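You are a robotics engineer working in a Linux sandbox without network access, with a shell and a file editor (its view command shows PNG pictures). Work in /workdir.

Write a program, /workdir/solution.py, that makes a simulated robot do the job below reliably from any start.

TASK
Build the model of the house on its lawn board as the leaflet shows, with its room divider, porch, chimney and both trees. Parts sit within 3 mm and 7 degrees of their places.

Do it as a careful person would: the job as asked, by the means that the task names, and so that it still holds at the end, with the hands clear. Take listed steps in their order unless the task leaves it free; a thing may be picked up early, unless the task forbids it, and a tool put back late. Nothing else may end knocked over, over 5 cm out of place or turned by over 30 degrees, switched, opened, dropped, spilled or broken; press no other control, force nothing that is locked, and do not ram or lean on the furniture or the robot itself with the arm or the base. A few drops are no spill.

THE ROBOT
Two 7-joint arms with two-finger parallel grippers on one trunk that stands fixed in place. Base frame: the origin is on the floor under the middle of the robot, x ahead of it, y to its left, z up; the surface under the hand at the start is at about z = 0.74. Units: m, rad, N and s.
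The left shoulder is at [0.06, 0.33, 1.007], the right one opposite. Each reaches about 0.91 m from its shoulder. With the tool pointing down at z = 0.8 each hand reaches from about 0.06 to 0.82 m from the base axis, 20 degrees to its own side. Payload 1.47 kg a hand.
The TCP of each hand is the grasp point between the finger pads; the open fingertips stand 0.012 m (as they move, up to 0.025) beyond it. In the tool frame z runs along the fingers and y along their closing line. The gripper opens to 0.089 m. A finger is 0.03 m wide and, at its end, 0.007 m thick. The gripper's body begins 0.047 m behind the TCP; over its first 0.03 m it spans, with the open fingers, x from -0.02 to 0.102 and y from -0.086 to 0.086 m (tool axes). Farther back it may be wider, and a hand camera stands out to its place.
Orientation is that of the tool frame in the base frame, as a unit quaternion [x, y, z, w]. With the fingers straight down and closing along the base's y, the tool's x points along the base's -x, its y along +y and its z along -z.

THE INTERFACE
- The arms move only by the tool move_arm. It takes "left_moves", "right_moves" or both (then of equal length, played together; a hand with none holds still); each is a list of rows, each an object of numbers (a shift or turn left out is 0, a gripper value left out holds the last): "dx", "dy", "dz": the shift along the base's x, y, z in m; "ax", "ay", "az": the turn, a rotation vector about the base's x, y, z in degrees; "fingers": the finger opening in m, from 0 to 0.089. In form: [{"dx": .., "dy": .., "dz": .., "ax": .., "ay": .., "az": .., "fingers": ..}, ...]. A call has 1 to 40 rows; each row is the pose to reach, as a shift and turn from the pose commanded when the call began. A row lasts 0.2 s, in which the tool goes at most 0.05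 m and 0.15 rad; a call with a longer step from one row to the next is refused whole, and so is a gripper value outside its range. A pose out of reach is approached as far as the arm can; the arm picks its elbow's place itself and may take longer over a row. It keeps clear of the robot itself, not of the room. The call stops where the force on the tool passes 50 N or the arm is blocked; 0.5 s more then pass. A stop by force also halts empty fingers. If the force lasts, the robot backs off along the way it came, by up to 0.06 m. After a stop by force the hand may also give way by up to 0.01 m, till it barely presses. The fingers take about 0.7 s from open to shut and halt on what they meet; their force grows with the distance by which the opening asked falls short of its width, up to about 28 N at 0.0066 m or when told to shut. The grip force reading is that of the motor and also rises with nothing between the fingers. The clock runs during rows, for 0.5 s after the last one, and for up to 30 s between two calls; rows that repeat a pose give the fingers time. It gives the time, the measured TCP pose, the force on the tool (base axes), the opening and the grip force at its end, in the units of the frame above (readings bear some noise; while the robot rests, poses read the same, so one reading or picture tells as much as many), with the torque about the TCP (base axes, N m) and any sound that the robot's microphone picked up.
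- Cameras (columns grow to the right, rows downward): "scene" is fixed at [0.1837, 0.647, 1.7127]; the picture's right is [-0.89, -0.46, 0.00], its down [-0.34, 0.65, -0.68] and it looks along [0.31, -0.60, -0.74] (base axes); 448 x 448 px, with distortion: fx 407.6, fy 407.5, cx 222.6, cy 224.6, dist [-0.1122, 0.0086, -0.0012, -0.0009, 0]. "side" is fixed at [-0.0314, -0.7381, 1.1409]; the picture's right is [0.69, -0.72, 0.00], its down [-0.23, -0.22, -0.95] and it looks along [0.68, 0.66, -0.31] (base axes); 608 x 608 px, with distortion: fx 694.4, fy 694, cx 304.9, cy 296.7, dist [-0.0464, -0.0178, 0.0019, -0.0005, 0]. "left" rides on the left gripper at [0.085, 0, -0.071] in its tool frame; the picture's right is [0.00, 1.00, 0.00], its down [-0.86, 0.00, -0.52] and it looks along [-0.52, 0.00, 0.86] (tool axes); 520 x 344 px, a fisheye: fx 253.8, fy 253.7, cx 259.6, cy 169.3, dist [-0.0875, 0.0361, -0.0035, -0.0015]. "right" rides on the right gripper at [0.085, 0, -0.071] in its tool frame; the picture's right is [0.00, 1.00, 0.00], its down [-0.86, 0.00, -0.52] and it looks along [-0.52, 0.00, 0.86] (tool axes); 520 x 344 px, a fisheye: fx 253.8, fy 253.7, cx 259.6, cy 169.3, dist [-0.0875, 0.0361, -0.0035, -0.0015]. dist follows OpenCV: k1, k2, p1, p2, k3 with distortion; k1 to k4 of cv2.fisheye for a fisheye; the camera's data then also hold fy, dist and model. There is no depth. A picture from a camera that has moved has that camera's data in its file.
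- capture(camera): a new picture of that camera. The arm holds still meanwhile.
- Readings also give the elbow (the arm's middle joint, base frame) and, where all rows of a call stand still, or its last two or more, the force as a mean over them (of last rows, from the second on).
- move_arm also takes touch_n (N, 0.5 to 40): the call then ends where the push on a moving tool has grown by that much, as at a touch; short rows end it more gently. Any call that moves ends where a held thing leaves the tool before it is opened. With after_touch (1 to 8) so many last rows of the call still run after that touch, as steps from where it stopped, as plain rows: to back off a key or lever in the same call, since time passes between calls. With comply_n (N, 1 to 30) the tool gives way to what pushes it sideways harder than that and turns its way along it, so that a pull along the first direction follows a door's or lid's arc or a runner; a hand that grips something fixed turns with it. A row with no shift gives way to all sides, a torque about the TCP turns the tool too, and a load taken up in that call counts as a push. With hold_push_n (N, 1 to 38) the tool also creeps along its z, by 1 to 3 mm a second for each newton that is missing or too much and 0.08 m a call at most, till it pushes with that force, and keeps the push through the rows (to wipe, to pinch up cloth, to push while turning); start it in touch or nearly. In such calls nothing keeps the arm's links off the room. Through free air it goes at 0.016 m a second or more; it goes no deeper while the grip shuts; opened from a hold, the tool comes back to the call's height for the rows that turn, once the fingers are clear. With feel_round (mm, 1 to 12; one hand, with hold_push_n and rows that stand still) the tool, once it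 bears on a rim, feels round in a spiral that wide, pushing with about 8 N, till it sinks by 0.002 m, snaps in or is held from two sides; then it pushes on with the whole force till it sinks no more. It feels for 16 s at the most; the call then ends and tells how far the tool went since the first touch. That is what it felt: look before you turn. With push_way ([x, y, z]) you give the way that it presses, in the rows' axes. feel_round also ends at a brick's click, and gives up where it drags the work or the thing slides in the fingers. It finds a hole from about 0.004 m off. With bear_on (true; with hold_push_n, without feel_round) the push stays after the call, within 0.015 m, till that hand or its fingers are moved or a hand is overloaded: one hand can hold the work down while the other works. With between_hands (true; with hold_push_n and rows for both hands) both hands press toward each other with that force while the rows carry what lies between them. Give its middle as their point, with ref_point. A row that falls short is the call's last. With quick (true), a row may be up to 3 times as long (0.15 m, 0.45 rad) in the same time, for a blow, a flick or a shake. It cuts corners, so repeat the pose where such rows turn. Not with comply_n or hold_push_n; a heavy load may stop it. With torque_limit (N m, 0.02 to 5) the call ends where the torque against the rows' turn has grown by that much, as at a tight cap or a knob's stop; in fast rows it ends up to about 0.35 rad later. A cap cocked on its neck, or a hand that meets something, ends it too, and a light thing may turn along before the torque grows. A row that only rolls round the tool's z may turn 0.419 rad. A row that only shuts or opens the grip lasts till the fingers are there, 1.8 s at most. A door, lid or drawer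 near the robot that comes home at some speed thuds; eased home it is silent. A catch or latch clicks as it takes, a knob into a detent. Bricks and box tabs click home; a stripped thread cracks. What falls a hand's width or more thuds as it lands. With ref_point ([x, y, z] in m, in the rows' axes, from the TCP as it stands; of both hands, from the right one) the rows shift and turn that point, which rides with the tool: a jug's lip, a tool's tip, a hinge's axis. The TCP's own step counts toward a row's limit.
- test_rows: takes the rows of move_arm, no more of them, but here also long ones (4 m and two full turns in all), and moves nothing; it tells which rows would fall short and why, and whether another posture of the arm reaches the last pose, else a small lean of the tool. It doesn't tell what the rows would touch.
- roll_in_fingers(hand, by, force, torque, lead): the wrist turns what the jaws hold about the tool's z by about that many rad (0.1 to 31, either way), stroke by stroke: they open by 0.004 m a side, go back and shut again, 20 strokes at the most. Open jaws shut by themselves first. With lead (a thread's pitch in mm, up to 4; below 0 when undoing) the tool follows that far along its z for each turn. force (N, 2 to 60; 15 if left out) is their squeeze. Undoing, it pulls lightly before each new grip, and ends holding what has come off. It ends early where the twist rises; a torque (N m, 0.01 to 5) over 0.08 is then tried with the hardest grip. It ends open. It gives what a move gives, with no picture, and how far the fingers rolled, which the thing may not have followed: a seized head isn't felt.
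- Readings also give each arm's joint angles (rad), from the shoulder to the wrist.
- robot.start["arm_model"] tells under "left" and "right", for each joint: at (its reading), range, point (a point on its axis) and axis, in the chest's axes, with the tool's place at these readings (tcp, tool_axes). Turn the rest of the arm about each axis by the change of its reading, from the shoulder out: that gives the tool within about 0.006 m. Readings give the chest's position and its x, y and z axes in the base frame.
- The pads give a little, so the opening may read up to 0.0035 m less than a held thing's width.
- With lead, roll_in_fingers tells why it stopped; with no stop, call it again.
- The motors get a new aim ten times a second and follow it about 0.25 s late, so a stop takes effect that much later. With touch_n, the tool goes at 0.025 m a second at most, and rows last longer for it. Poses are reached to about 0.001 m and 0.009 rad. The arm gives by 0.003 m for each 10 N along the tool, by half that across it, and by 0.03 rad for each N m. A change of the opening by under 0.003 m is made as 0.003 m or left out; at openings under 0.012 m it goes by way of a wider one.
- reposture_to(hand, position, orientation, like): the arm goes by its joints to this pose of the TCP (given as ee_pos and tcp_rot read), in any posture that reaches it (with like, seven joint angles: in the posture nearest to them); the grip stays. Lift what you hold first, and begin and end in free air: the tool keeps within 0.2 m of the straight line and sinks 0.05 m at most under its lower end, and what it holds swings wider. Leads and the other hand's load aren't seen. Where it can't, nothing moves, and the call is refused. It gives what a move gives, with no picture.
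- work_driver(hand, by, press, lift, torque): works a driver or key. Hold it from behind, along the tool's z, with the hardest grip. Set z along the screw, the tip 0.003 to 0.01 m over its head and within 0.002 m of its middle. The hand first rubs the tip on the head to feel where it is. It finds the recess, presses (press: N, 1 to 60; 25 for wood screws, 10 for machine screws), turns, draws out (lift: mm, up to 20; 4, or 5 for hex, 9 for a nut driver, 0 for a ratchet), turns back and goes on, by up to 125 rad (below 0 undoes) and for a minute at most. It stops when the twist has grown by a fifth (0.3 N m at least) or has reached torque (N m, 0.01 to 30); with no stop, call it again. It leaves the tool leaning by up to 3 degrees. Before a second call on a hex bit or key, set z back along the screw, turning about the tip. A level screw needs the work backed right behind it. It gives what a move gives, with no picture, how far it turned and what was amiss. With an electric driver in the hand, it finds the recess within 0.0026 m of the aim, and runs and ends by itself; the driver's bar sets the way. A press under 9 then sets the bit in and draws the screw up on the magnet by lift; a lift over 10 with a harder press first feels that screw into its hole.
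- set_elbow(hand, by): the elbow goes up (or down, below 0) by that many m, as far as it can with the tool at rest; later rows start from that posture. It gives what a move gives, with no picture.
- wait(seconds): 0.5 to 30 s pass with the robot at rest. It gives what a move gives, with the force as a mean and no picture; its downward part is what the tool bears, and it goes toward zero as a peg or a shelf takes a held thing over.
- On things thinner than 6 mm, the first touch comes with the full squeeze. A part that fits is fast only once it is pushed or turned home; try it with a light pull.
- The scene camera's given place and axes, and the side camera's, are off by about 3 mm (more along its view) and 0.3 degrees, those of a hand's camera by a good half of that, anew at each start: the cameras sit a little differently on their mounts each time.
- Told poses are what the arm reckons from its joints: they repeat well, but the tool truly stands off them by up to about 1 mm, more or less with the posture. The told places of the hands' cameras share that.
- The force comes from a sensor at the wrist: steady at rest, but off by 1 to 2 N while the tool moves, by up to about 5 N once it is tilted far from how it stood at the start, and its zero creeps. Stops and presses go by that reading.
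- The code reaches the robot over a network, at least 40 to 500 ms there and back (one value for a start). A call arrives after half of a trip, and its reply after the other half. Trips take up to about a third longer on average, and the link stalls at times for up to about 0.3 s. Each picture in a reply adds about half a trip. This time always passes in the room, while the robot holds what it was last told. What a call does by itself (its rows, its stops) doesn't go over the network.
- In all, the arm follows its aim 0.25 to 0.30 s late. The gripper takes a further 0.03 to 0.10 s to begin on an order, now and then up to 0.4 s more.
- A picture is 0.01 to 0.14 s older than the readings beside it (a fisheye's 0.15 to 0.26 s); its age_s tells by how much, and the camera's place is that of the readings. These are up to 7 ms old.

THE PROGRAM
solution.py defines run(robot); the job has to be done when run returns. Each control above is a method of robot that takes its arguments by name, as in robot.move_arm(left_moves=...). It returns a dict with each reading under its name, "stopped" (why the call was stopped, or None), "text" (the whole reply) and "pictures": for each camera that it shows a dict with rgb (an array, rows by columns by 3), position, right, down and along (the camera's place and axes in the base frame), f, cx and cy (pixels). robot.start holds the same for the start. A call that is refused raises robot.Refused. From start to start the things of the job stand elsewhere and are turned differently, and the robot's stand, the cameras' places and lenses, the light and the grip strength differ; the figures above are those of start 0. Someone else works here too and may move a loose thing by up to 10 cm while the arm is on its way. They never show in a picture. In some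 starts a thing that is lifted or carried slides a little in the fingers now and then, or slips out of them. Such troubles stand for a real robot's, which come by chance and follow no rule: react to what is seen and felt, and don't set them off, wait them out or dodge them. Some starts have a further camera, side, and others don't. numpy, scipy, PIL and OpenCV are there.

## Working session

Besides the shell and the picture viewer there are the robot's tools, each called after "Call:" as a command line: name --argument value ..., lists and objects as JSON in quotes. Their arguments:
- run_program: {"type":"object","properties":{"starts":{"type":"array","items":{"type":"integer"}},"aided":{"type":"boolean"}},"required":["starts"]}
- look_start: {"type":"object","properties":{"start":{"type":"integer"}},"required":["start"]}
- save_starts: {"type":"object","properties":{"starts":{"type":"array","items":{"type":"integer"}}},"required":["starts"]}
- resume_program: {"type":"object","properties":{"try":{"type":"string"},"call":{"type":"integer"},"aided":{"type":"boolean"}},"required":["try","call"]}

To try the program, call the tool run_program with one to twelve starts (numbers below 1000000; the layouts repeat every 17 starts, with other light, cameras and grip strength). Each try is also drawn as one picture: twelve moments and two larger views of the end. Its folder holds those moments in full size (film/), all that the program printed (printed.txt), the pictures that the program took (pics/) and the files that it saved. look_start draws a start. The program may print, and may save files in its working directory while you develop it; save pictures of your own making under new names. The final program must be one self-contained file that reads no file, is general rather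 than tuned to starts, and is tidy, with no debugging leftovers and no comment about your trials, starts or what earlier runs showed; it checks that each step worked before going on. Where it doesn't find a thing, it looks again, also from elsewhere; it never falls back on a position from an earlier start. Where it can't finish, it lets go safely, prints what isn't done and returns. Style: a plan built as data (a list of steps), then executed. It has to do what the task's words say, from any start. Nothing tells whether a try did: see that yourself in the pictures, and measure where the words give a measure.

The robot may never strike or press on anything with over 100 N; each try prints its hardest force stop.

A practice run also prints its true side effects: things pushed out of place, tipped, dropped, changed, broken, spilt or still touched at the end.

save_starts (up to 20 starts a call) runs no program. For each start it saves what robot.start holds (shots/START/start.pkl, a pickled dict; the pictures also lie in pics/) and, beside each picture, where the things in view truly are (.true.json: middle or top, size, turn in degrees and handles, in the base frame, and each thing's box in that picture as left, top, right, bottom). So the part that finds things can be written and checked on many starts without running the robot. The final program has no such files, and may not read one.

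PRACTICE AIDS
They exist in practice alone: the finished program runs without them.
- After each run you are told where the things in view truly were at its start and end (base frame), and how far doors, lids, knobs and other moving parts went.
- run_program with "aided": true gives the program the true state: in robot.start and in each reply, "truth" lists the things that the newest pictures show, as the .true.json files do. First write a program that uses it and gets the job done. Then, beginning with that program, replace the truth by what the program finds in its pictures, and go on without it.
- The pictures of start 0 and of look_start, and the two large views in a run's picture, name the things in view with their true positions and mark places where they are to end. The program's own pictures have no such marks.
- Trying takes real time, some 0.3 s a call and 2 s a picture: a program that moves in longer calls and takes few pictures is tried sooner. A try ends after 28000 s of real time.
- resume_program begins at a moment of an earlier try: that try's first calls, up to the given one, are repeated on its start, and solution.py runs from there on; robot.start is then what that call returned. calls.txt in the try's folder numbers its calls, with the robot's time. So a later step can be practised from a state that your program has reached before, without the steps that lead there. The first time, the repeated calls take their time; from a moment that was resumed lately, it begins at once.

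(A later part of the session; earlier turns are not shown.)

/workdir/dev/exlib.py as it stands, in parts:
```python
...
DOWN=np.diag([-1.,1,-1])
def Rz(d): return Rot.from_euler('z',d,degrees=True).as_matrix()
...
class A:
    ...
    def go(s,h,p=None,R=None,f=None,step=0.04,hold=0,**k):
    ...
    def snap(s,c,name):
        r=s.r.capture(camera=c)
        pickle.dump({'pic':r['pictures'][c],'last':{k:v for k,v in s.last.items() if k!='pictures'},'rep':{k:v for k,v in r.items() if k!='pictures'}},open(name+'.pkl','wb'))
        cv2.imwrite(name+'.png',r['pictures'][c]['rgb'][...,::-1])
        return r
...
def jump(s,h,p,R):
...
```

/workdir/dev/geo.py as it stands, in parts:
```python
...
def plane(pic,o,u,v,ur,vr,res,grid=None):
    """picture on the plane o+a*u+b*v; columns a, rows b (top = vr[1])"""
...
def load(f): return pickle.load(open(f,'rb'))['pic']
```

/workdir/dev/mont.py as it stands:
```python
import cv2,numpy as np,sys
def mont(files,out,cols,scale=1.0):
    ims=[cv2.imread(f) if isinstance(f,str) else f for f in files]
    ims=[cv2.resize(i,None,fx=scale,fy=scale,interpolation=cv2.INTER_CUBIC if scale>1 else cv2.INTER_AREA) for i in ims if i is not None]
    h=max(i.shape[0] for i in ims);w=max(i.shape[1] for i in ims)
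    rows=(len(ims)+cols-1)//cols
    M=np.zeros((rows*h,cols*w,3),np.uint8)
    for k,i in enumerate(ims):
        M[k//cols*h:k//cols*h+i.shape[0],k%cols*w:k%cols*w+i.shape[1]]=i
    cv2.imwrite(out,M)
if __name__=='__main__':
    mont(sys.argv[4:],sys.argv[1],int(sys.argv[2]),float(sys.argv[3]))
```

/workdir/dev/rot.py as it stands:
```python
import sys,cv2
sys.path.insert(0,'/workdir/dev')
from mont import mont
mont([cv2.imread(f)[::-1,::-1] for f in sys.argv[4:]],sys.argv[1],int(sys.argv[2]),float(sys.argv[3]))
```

```bash
cd /workdir; grep -E "stopped|truth|reach|w 0.0.* 2[0-9]\.. t" runs/005_start0/printed.txt | cut -c1-150 | awk 'NR%3==0 || /stopped|truth/' | head -50;  cat > dev/t1.py <<'E'
import sys;sys.path.insert(0,'dev')
from geo import *
from mont import mont
R='runs/005_start0/'
def P(n,dy,ur,vr,res=0.0002):
    d=pickle.load(open(R+n+'.pkl','rb'))
    return plane(d['pic'],np.array(d['last']['right_ee_pos'])+[0,dy,0],[1,0,0],[0,0,1],ur,vr,res,0.01)
r1=[P('door_face',0.004,(-0.025,0.025),(-0.08,0.01)),P('door_edge',0.012,(-0.025,0.025),(-0.08,0.01)),P('column_edge',0,(-0.025,0.025),(-0.08,0.01)),P('maple_edge',0,(-0.03,0.03),(-0.08,0.01)),P('fir_face',0,(-0.06,0.06),(-0.06,0.03))]
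r2=[P('chimney_edge',0.009,(-0.025,0.025),(-0.14,0.02),0.00025),P('roof_edge',0.096,(-0.08,0.08),(-0.12,0.04),0.00025),P('roof_face',0.0,(-0.11,0.11),(-0.12,0.04),0.00025)]
a,b=np.hstack(r1),np.hstack(r2)
mont([a,b],'view/a.png',1)
E
python3 dev/t1.py; R=runs/005_start0; python3 dev/rot.py view/b.png 3 1.1 $R/roof_{under90,under135,under180,grip,diag}.png $R/{door,column,chimney,maple}_held.png
```

```text
go right [ 0.482 -0.214  0.82 ] err mm [-0.2  0.4 -0.4] deg [ 0.08 -0.08  0.  ] F [-0.1, 0.0, -0.2] M [-0.01, -0.01, 0.0] w 0.008 28.0 t 17.5 []
go right [ 0.45 -0.1   1.04] err mm [ 0.1 -0.1  0. ] deg [ 0.16 -0.    0.  ] F [-0.1, -0.1, 0.2] M [0.01, 0.0, 0.0] w 0.008 28.0 t 27.5 []
go right [ 0.482 -0.214  0.809] err mm [0.5 0.1 3.2] deg [ 0.16 -0.    0.16] F [-0.1, 0.0, 0.7] M [-0.01, -0.02, 0.0] w 0.008 27.8 t 35.0 ["stopped in
   truth doorway wall [0.647, 0.295, 0.788] -92.0 0 [0.75, 0.825]
   truth model door [0.482, -0.214, 0.777] -90.0 0 [0.75, 0.803]
go right [ 0.482 -0.27   0.822] err mm [ 0.2 -0.2  0.2] deg [0.11 0.11 0.  ] F [0.0, -0.2, 0.2] M [0.03, 0.0, 0.01] w 0.0101 28.5 t 49.8 []
go right [ 0.45 -0.1   1.05] err mm [-0.3 -0.2  0.3] deg [ 0.11 -0.04  0.08] F [-0.1, 0.3, 0.0] M [-0.04, -0.01, 0.0] w 0.0101 27.7 t 59.1 []
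go right [ 0.482 -0.27   0.815] err mm [0.6 0.  3.6] deg [0.11 0.11 0.  ] F [-0.2, -0.1, 0.8] M [-0.02, 0.01, 0.0] w 0.0101 28.5 t 69.6 ["stopped in r
   truth porch column [0.482, -0.27, 0.782] -90.0 0 [0.75, 0.814]
   truth porch column [0.482, -0.326, 0.782] -90.0 0 [0.75, 0.814]
go right [ 0.538 -0.326  0.878] err mm [ 0.5 -0.3  0. ] deg [0.11 0.11 0.  ] F [-0.1, -0.3, 0.5] M [0.04, -0.01, 0.01] w 0.0213 28.1 t 80.9 []
go right [ 0.538 -0.326  1.03 ] err mm [ 0.3 -0.1  0.5] deg [0.11 0.11 0.  ] F [-0.2, 0.2, -0.4] M [-0.03, -0.03, 0.0] w 0.0213 27.8 t 85.6 []
go right [ 0.45 -0.1   1.1 ] err mm [ 14.6 -19.9  -6.6] deg [-0.49  0.16  0.16] F [-0.2, 0.0, -0.1] M [0.0, -0.03, 0.01] w 0.0 22.6 t 92.5 []
   truth model chimney [0.477, -0.035, 0.756] -96.0 84 [0.738, 0.775]
go right [ 0.464 -0.421  0.805] err mm [-0.3  0.3  0.3] deg [ 0.11 -0.11  0.  ] F [-0.2, 0.3, -0.4] M [-0.03, -0.02, 0.0] w 0.0372 27.5 t 114.9 []
go right [ 0.45 -0.1   1.04] err mm [ 0.3 -0.3 -0.3] deg [-0.   -0.16  0.16] F [0.2, -0.1, 0.0] M [0.02, 0.04, -0.01] w 0.0372 28.1 t 124.5 []
   truth model maple [0.464, -0.422, 0.772] 47.0 0 [0.74, 0.803]
go right [ 0.4414 -0.1348  0.7877] err mm [4.5 2.3 7. ] deg [ 0.39 -1.08  0.  ] F [1.7, 1.4, 11.4] M [-0.04, -0.08, 0.01] w 0.0101 27.3 t 147.7 []
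go right [ 0.45 -0.1   1.03] err mm [ 0.3  0.2 -0.2] deg [ 0.04  0.11 -0.03] F [-0.1, 0.1, 0.1] M [0.0, -0.01, 0.0] w 0.0 23.0 t 154.2 []
go right [ 0.441 -0.135  0.765] err mm [ 8.6  2.  33.4] deg [ 1.01 -1.39 -0.08] F [-0.5, -0.1, 2.7] M [0.04, -0.08, 0.01] w 0.0 23.0 t 162.7 ["stopped
   truth model fir [0.443, -0.14, 0.755] -33.0 101 [0.728, 0.783]
go right [ 0.682 -0.34   0.822] err mm [ 0.  -0.1 -0.7] deg [ 0.09 -0.06  0.1 ] F [-0.4, 0.1, -1.0] M [-0.02, -0.04, 0.0] w 0.0101 28.6 t 178.5 []
go right [ 0.45 -0.17  1.05] err mm [0.4 0.3 0.1] deg [-0.04 -0.11 -0.03] F [-0.3, 0.1, -1.1] M [0.0, -0.04, 0.0] w 0.0101 27.7 t 186.8 []
go right [ 0.45 -0.17  1.14] err mm [ 0.3 -0.4  0.3] deg [-0.06  0.15 -0.03] F [-0.4, -0.1, -1.1] M [0.01, -0.05, -0.01] w 0.0101 27.7 t 193.4 []
go right [ 0.682 -0.34   0.83 ] err mm [0.7 0.2 3.5] deg [-0.04 -0.25  0.03] F [-0.3, 0.0, 0.4] M [0.0, -0.05, 0.0] w 0.0 22.9 t 200.1 ['stopped in ro
go right [ 0.682 -0.34   0.815] err mm [ 1.2 -0.3 12.5] deg [-0.03  0.16 -0.  ] F [-0.2, -0.1, 0.6] M [0.0, -0.02, 0.0] w 0.0 22.5 t 202.3 ["stopped i
   truth model roof [0.668, -0.343, 0.771] 109.0 0 [0.74, 0.803]
```

View /workdir/view/a.png

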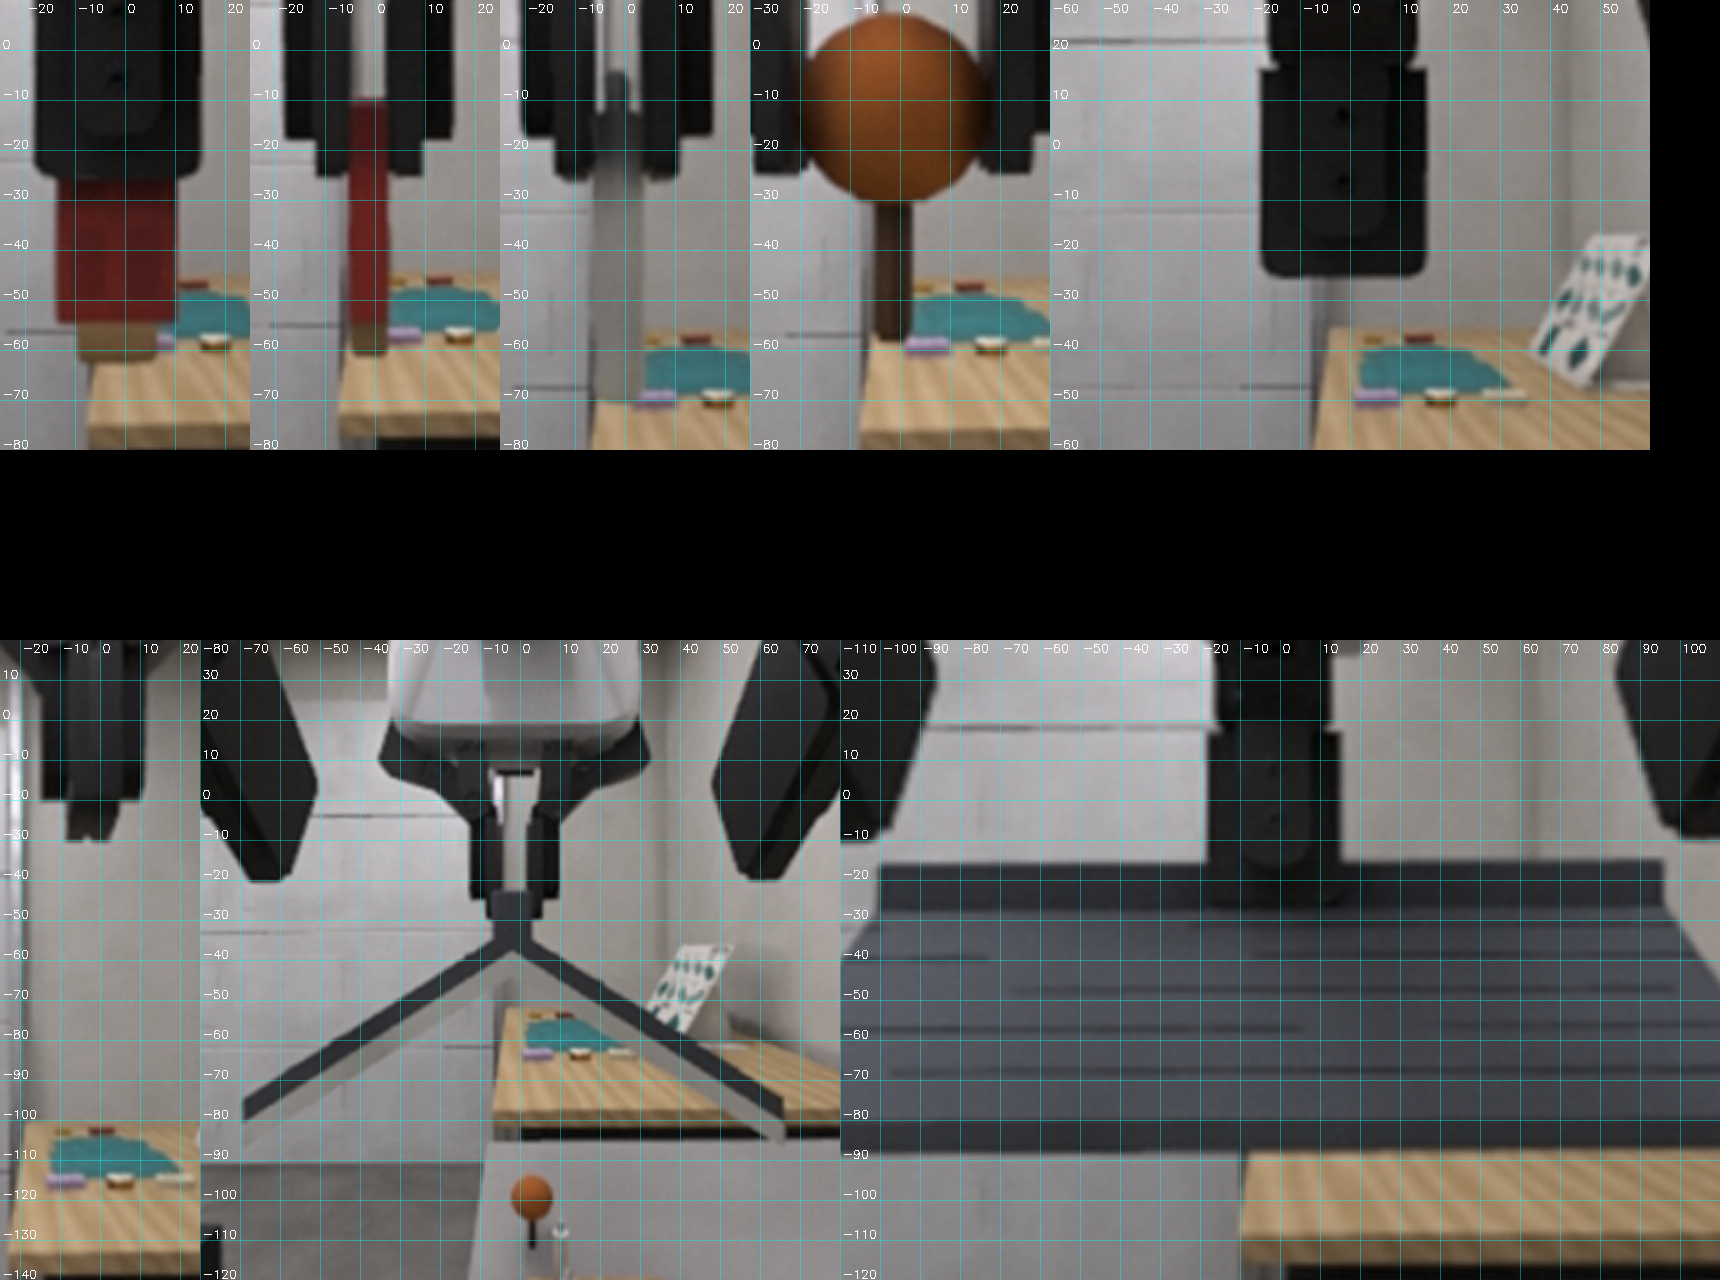

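View /workdir/view/b.png

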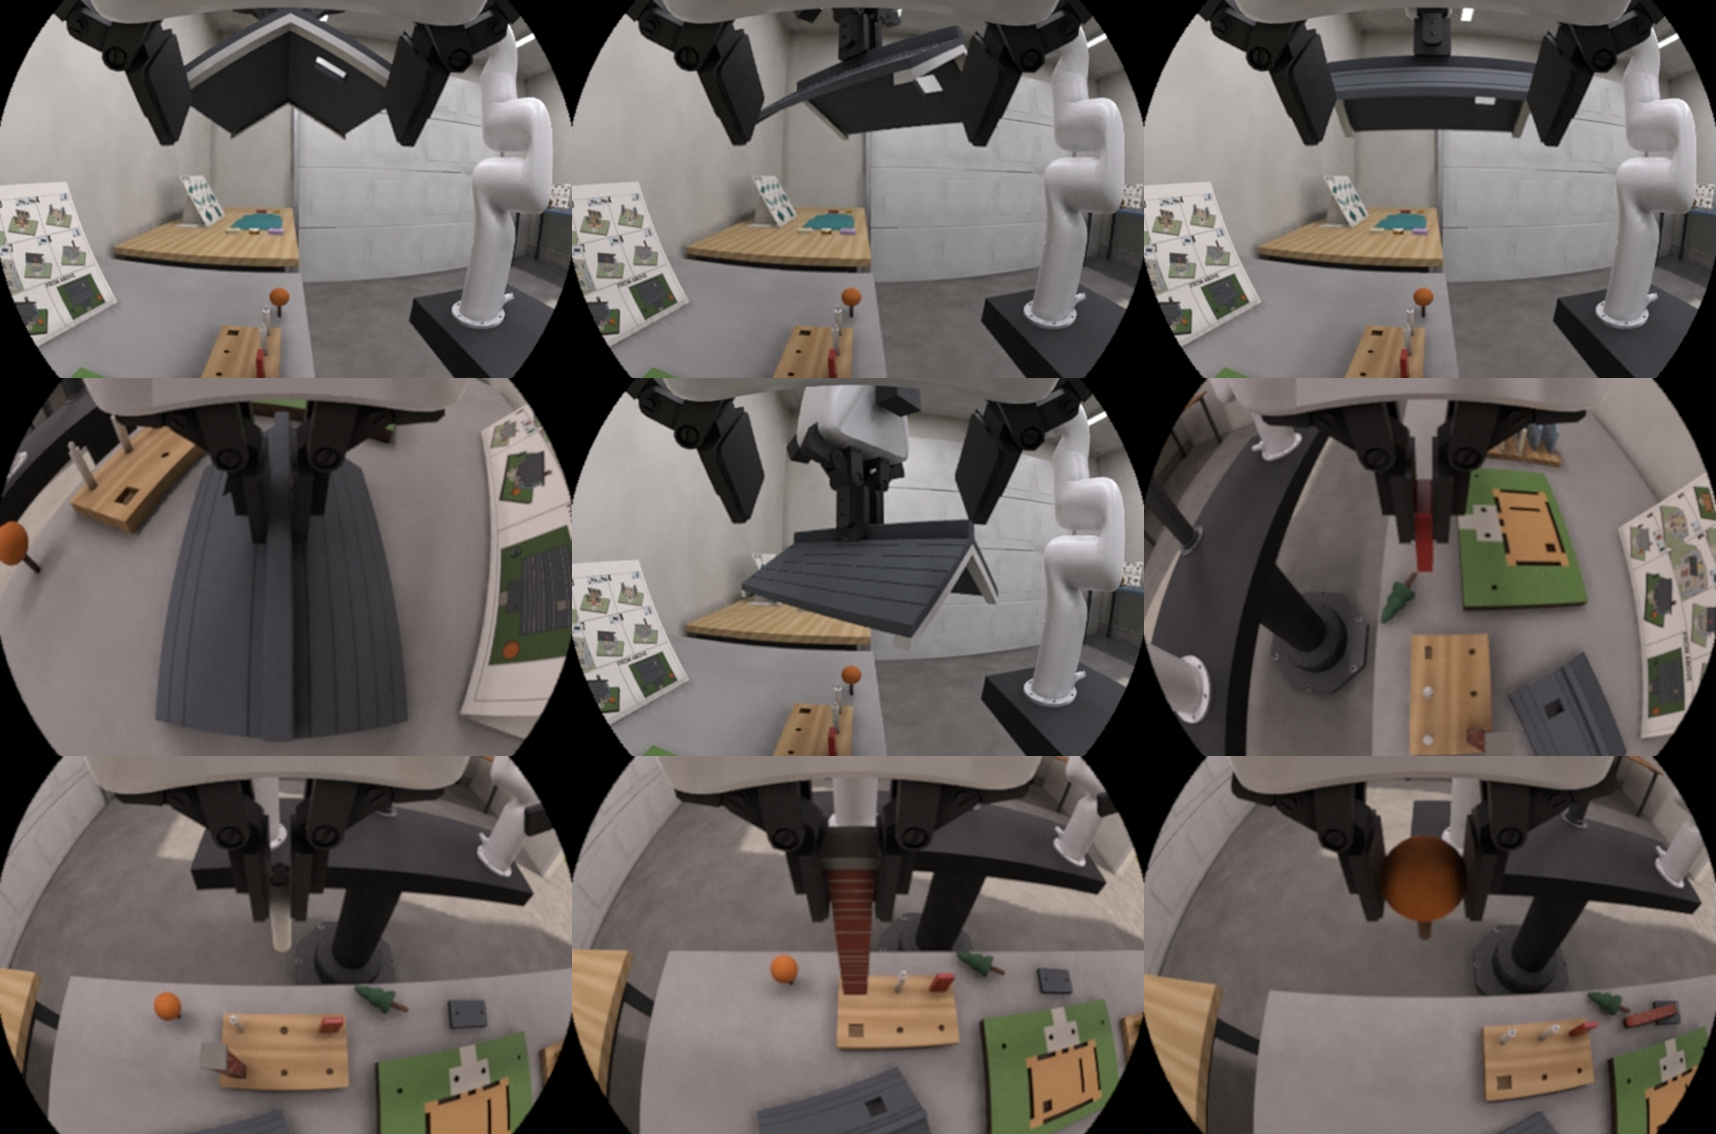

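```bash
cd /workdir; awk '/t 8[3-9]\.|t 9[0-9]\.|t 14[4-9]\./' runs/005_start0/printed.txt | cut -c1-280; grep -n -i -E "thud|sound" runs/005_start0/printed.txt | cut -c1-300; sed -n '55,66p;130,141p' runs/005_start0/calls.txt;  R=runs/005_start0; python3 dev/rot.py view/b.png 3 1.1 $R/chimney_{face,diag,above}.png $R/fir_{above,grip}.png $R/roof_above.png
```

```text
go right [ 0.538 -0.326  0.886] err mm [ 0.  -0.3  0.1] deg [0.11 0.11 0.  ] F [-0.1, -0.1, -0.2] M [0.01, -0.01, 0.0] w 0.0213 28.0 t 83.6 []
go right [ 0.538 -0.326  1.03 ] err mm [ 0.3 -0.1  0.5] deg [0.11 0.11 0.  ] F [-0.2, 0.2, -0.4] M [-0.03, -0.03, 0.0] w 0.0213 27.8 t 85.6 []
go right [ 0.45 -0.1   1.1 ] err mm [ 14.7 -20.   -6.5] deg [-0.55 -0.14 -0.03] F [-0.3, 0.1, 0.1] M [-0.02, -0.04, 0.0] w 0.0 22.6 t 90.0 []
go right [ 0.45 -0.1   1.1 ] err mm [ 14.6 -19.9  -6.6] deg [-0.49  0.16  0.16] F [-0.2, 0.0, -0.1] M [0.0, -0.03, 0.01] w 0.0 22.6 t 92.5 []
go right [ 0.538 -0.326  0.89 ] err mm [-0.3 -0.2 -0.3] deg [0.11 0.23 0.  ] F [-0.5, 0.0, 0.2] M [-0.01, -0.07, -0.01] w 0.0 22.7 t 97.6 []
go right [ 0.441 -0.135  0.768] err mm [ 0.4  0.2 15.7] deg [-0.19  0.18 -0.08] F [-0.2, -0.1, 0.7] M [0.06, -0.04, 0.0] w 0.0547 0.4 t 144.3 ["stopped in row 5 (right hand): the force on the tool changed by as much as was asked; the commanded pose now lies on the row's line, as 
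go right [ 0.4414 -0.1348  0.7837] err mm [ 5.6  3.4 10.4] deg [ 0.57 -1.25  0.  ] F [2.2, 2.4, 15.9] M [-0.01, -0.04, 0.0] w 0.0108 28.3 t 146.1 []
go right [ 0.4414 -0.1348  0.7877] err mm [4.5 2.3 7. ] deg [ 0.39 -1.08  0.  ] F [1.7, 1.4, 11.4] M [-0.04, -0.08, 0.01] w 0.0101 27.3 t 147.7 []
go right [ 0.4414 -0.1348  0.7917] err mm [3.  3.  5.4] deg [ 0.46 -0.86  0.  ] F [1.6, 2.8, 6.9] M [0.0, -0.02, 0.0] w 0.008 28.4 t 148.8 []
go right [ 0.441 -0.135  1.03 ] err mm [  -1.    -0.6 -158.1] deg [ 0.23 -0.43  0.  ] F [-0.3, 0.0, 0.0] M [-0.01, -0.03, -0.01] w 0.0 22.5 t 149.9 ['stopped in row 3 (right hand): the held thing left the tool; the commanded pose is now the measured one']
43:jump right [ 0.45 -0.1   1.1 ] err [ 14.6 -19.2  -6.6] [-0.34 -0.34  0.23] q0 [0.119, 0.0, -0.112, 1.859, 0.002, 1.286, 0.005] like [ 0.59 -0.08 -0.05  1.75 -0.    1.47  0.54] 0.0 got [0.55, -0.077, -0.063, 1.766, -0.012, 1.449, 0.485] dt 1.9 ['heard: thud', 'stopped (right hand): the held thing 
55 85.6 s move_arm
56 85.8 s capture
57 87.5 s reposture_to
58 87.7 s capture
59 90.0 s move_arm
60 90.2 s capture
61 92.5 s move_arm
62 92.7 s capture
63 96.0 s reposture_to
64 97.6 s move_arm
65 100.1 s move_arm
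66 101.8 s move_arm
130 191.1 s capture
131 193.4 s move_arm
132 193.6 s capture
133 195.8 s move_arm
134 196.0 s capture
135 198.1 s reposture_to
136 200.1 s move_arm
137 202.3 s move_arm
138 204.1 s move_arm
139 206.0 s move_arm
140 206.2 s capture
141 211.9 s reposture_to
```

View /workdir/view/b.png

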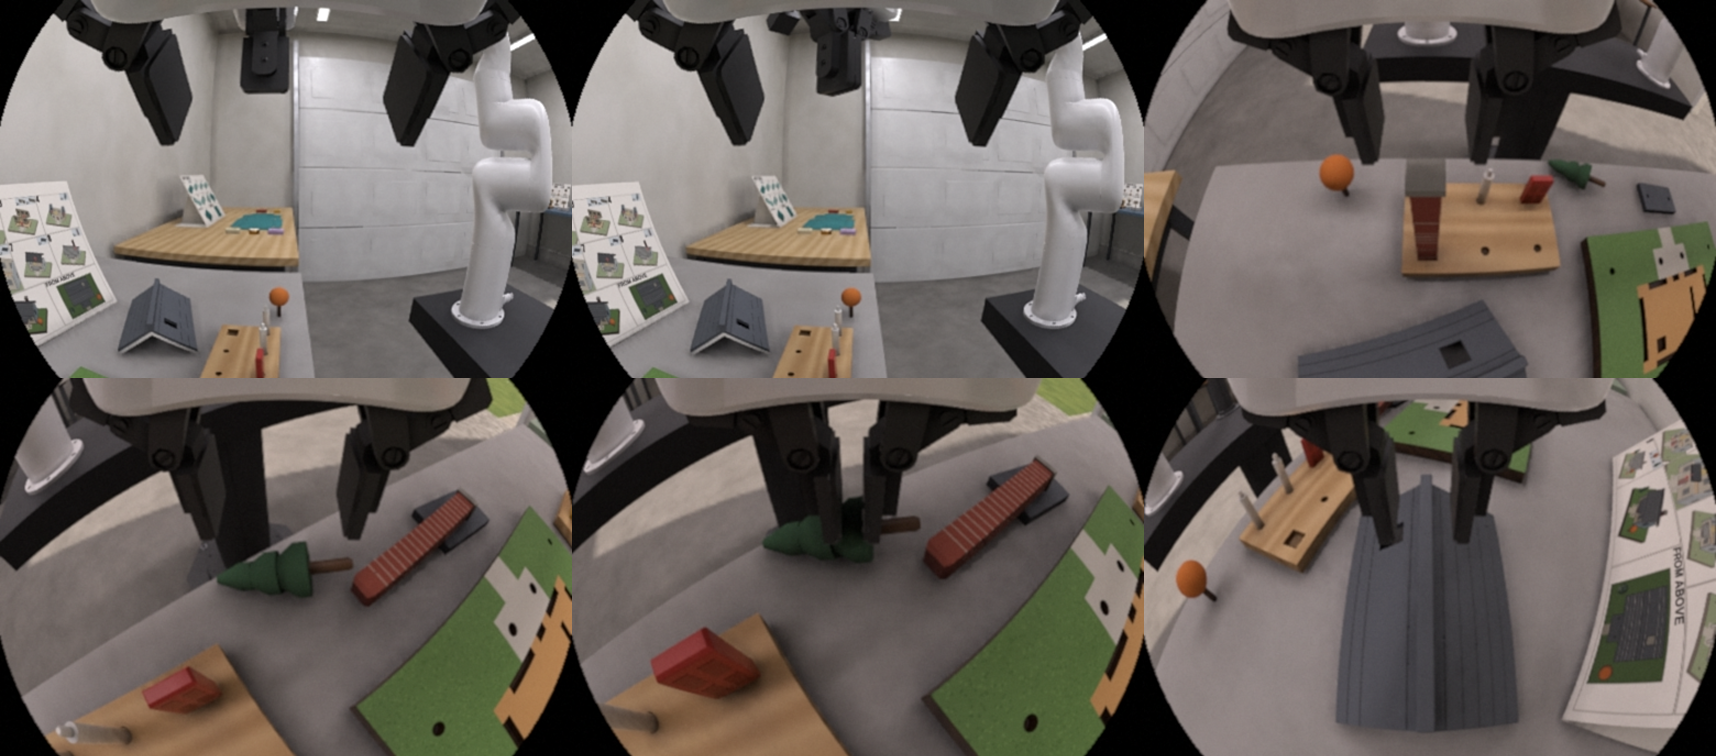

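```bash
cd /workdir; cat > dev/ex5.py <<'E'
def run(robot):
    a=A(robot)
    a.jump('left',[0.42,0.38,1.02],Rz(30)@DOWN)
    a.jump('right',[0.42,-0.38,1.02],Rz(-30)@DOWN)
    for h,s in (('left',1),('right',-1)):
        for k,(x,y,yaw) in enumerate([(0.42,0.38,30),(0.62,0.36,25),(0.62,0.10,0),(0.42,0.10,0)]):
            a.go(h,[x,s*y,1.02],Rz(s*yaw)@DOWN,hold=1); a.snap(h,'%s%d'%(h,k))
        a.go(h,[0.36,s*0.36,1.05],Rz(s*30)@DOWN)
E
cat dev/exlib.py dev/ex5.py > solution.py
cat > dev/t2.py <<'E'
import pickle,numpy as np
from scipy.spatial.transform import Rotation as Rot
np.set_printoptions(precision=4,suppress=True,linewidth=200)
for s in range(6):
    d=pickle.load(open(f'shots/{s}/start.pkl','rb'))
    for h in ('left','right'):
        R=Rot.from_quat(d[h+'_tcp_rot']).as_matrix();p=d['pictures'][h]
        print(s,h,R.T@(p['position']-d[h+'_ee_pos']),R.T@p['along'],R.T@p['right'],p['f'],p['cx'],p['cy'],p['dist'],p['rgb'].shape)
E
python3 dev/t2.py
```

```text
0 left [ 0.0854 -0.0001 -0.0697] [-0.518   0.0005  0.8554] [-0.0001  1.     -0.0006] 253.8 259.6 169.3 [-0.0875  0.0361 -0.0035 -0.0015] (344, 520, 3)
0 right [ 0.0857 -0.0001 -0.0696] [-0.5187  0.0011  0.855 ] [ 0.0009  1.     -0.0008] 253.8 259.6 169.3 [-0.0875  0.0361 -0.0035 -0.0015] (344, 520, 3)
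1 left [ 0.0849  0.0002 -0.0699] [-0.5192  0.0008  0.8547] [ 0.0013  1.     -0.0002] 253.8 259.6 169.3 [-0.0875  0.0361 -0.0035 -0.0015] (344, 520, 3)
1 right [ 0.0849  0.0003 -0.0698] [-0.5178  0.0012  0.8555] [ 0.002   1.     -0.0002] 253.8 259.6 169.3 [-0.0875  0.0361 -0.0035 -0.0015] (344, 520, 3)
2 left [ 0.0849 -0.0003 -0.0698] [-0.5167 -0.0004  0.8562] [-0.0007  1.     -0.0001] 253.8 259.6 169.3 [-0.0875  0.0361 -0.0035 -0.0015] (344, 520, 3)
2 right [ 0.0843 -0.0003 -0.07  ] [-0.5165  0.0008  0.8563] [-0.0007  1.     -0.0014] 253.8 259.6 169.3 [-0.0875  0.0361 -0.0035 -0.0015] (344, 520, 3)
3 left [ 0.0855  0.0002 -0.07  ] [-0.5157 -0.0028  0.8568] [-0.003   1.      0.0015] 253.8 259.6 169.3 [-0.0875  0.0361 -0.0035 -0.0015] (344, 520, 3)
3 right [ 0.0855 -0.0002 -0.0698] [-0.5157 -0.0016  0.8568] [-0.0014  1.      0.001 ] 253.8 259.6 169.3 [-0.0875  0.0361 -0.0035 -0.0015] (344, 520, 3)
4 left [ 0.0854 -0.0002 -0.0699] [-0.5181 -0.0005  0.8554] [-0.0007  1.      0.0002] 253.8 259.6 169.3 [-0.0875  0.0361 -0.0035 -0.0015] (344, 520, 3)
4 right [ 0.085  -0.0004 -0.0701] [-0.5176  0.0003  0.8557] [-0.0001  1.     -0.0004] 253.8 259.6 169.3 [-0.0875  0.0361 -0.0035 -0.0015] (344, 520, 3)
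5 left [ 0.0848 -0.     -0.0698] [-0.516  -0.0002  0.8566] [0.0005 1.     0.0005] 253.8 259.6 169.3 [-0.0875  0.0361 -0.0035 -0.0015] (344, 520, 3)
5 right [ 0.0846  0.     -0.0697] [-0.5166 -0.0003  0.8562] [-0.0001  1.      0.0002] 253.8 259.6 169.3 [-0.0875  0.0361 -0.0035 -0.0015] (344, 520, 3)
```

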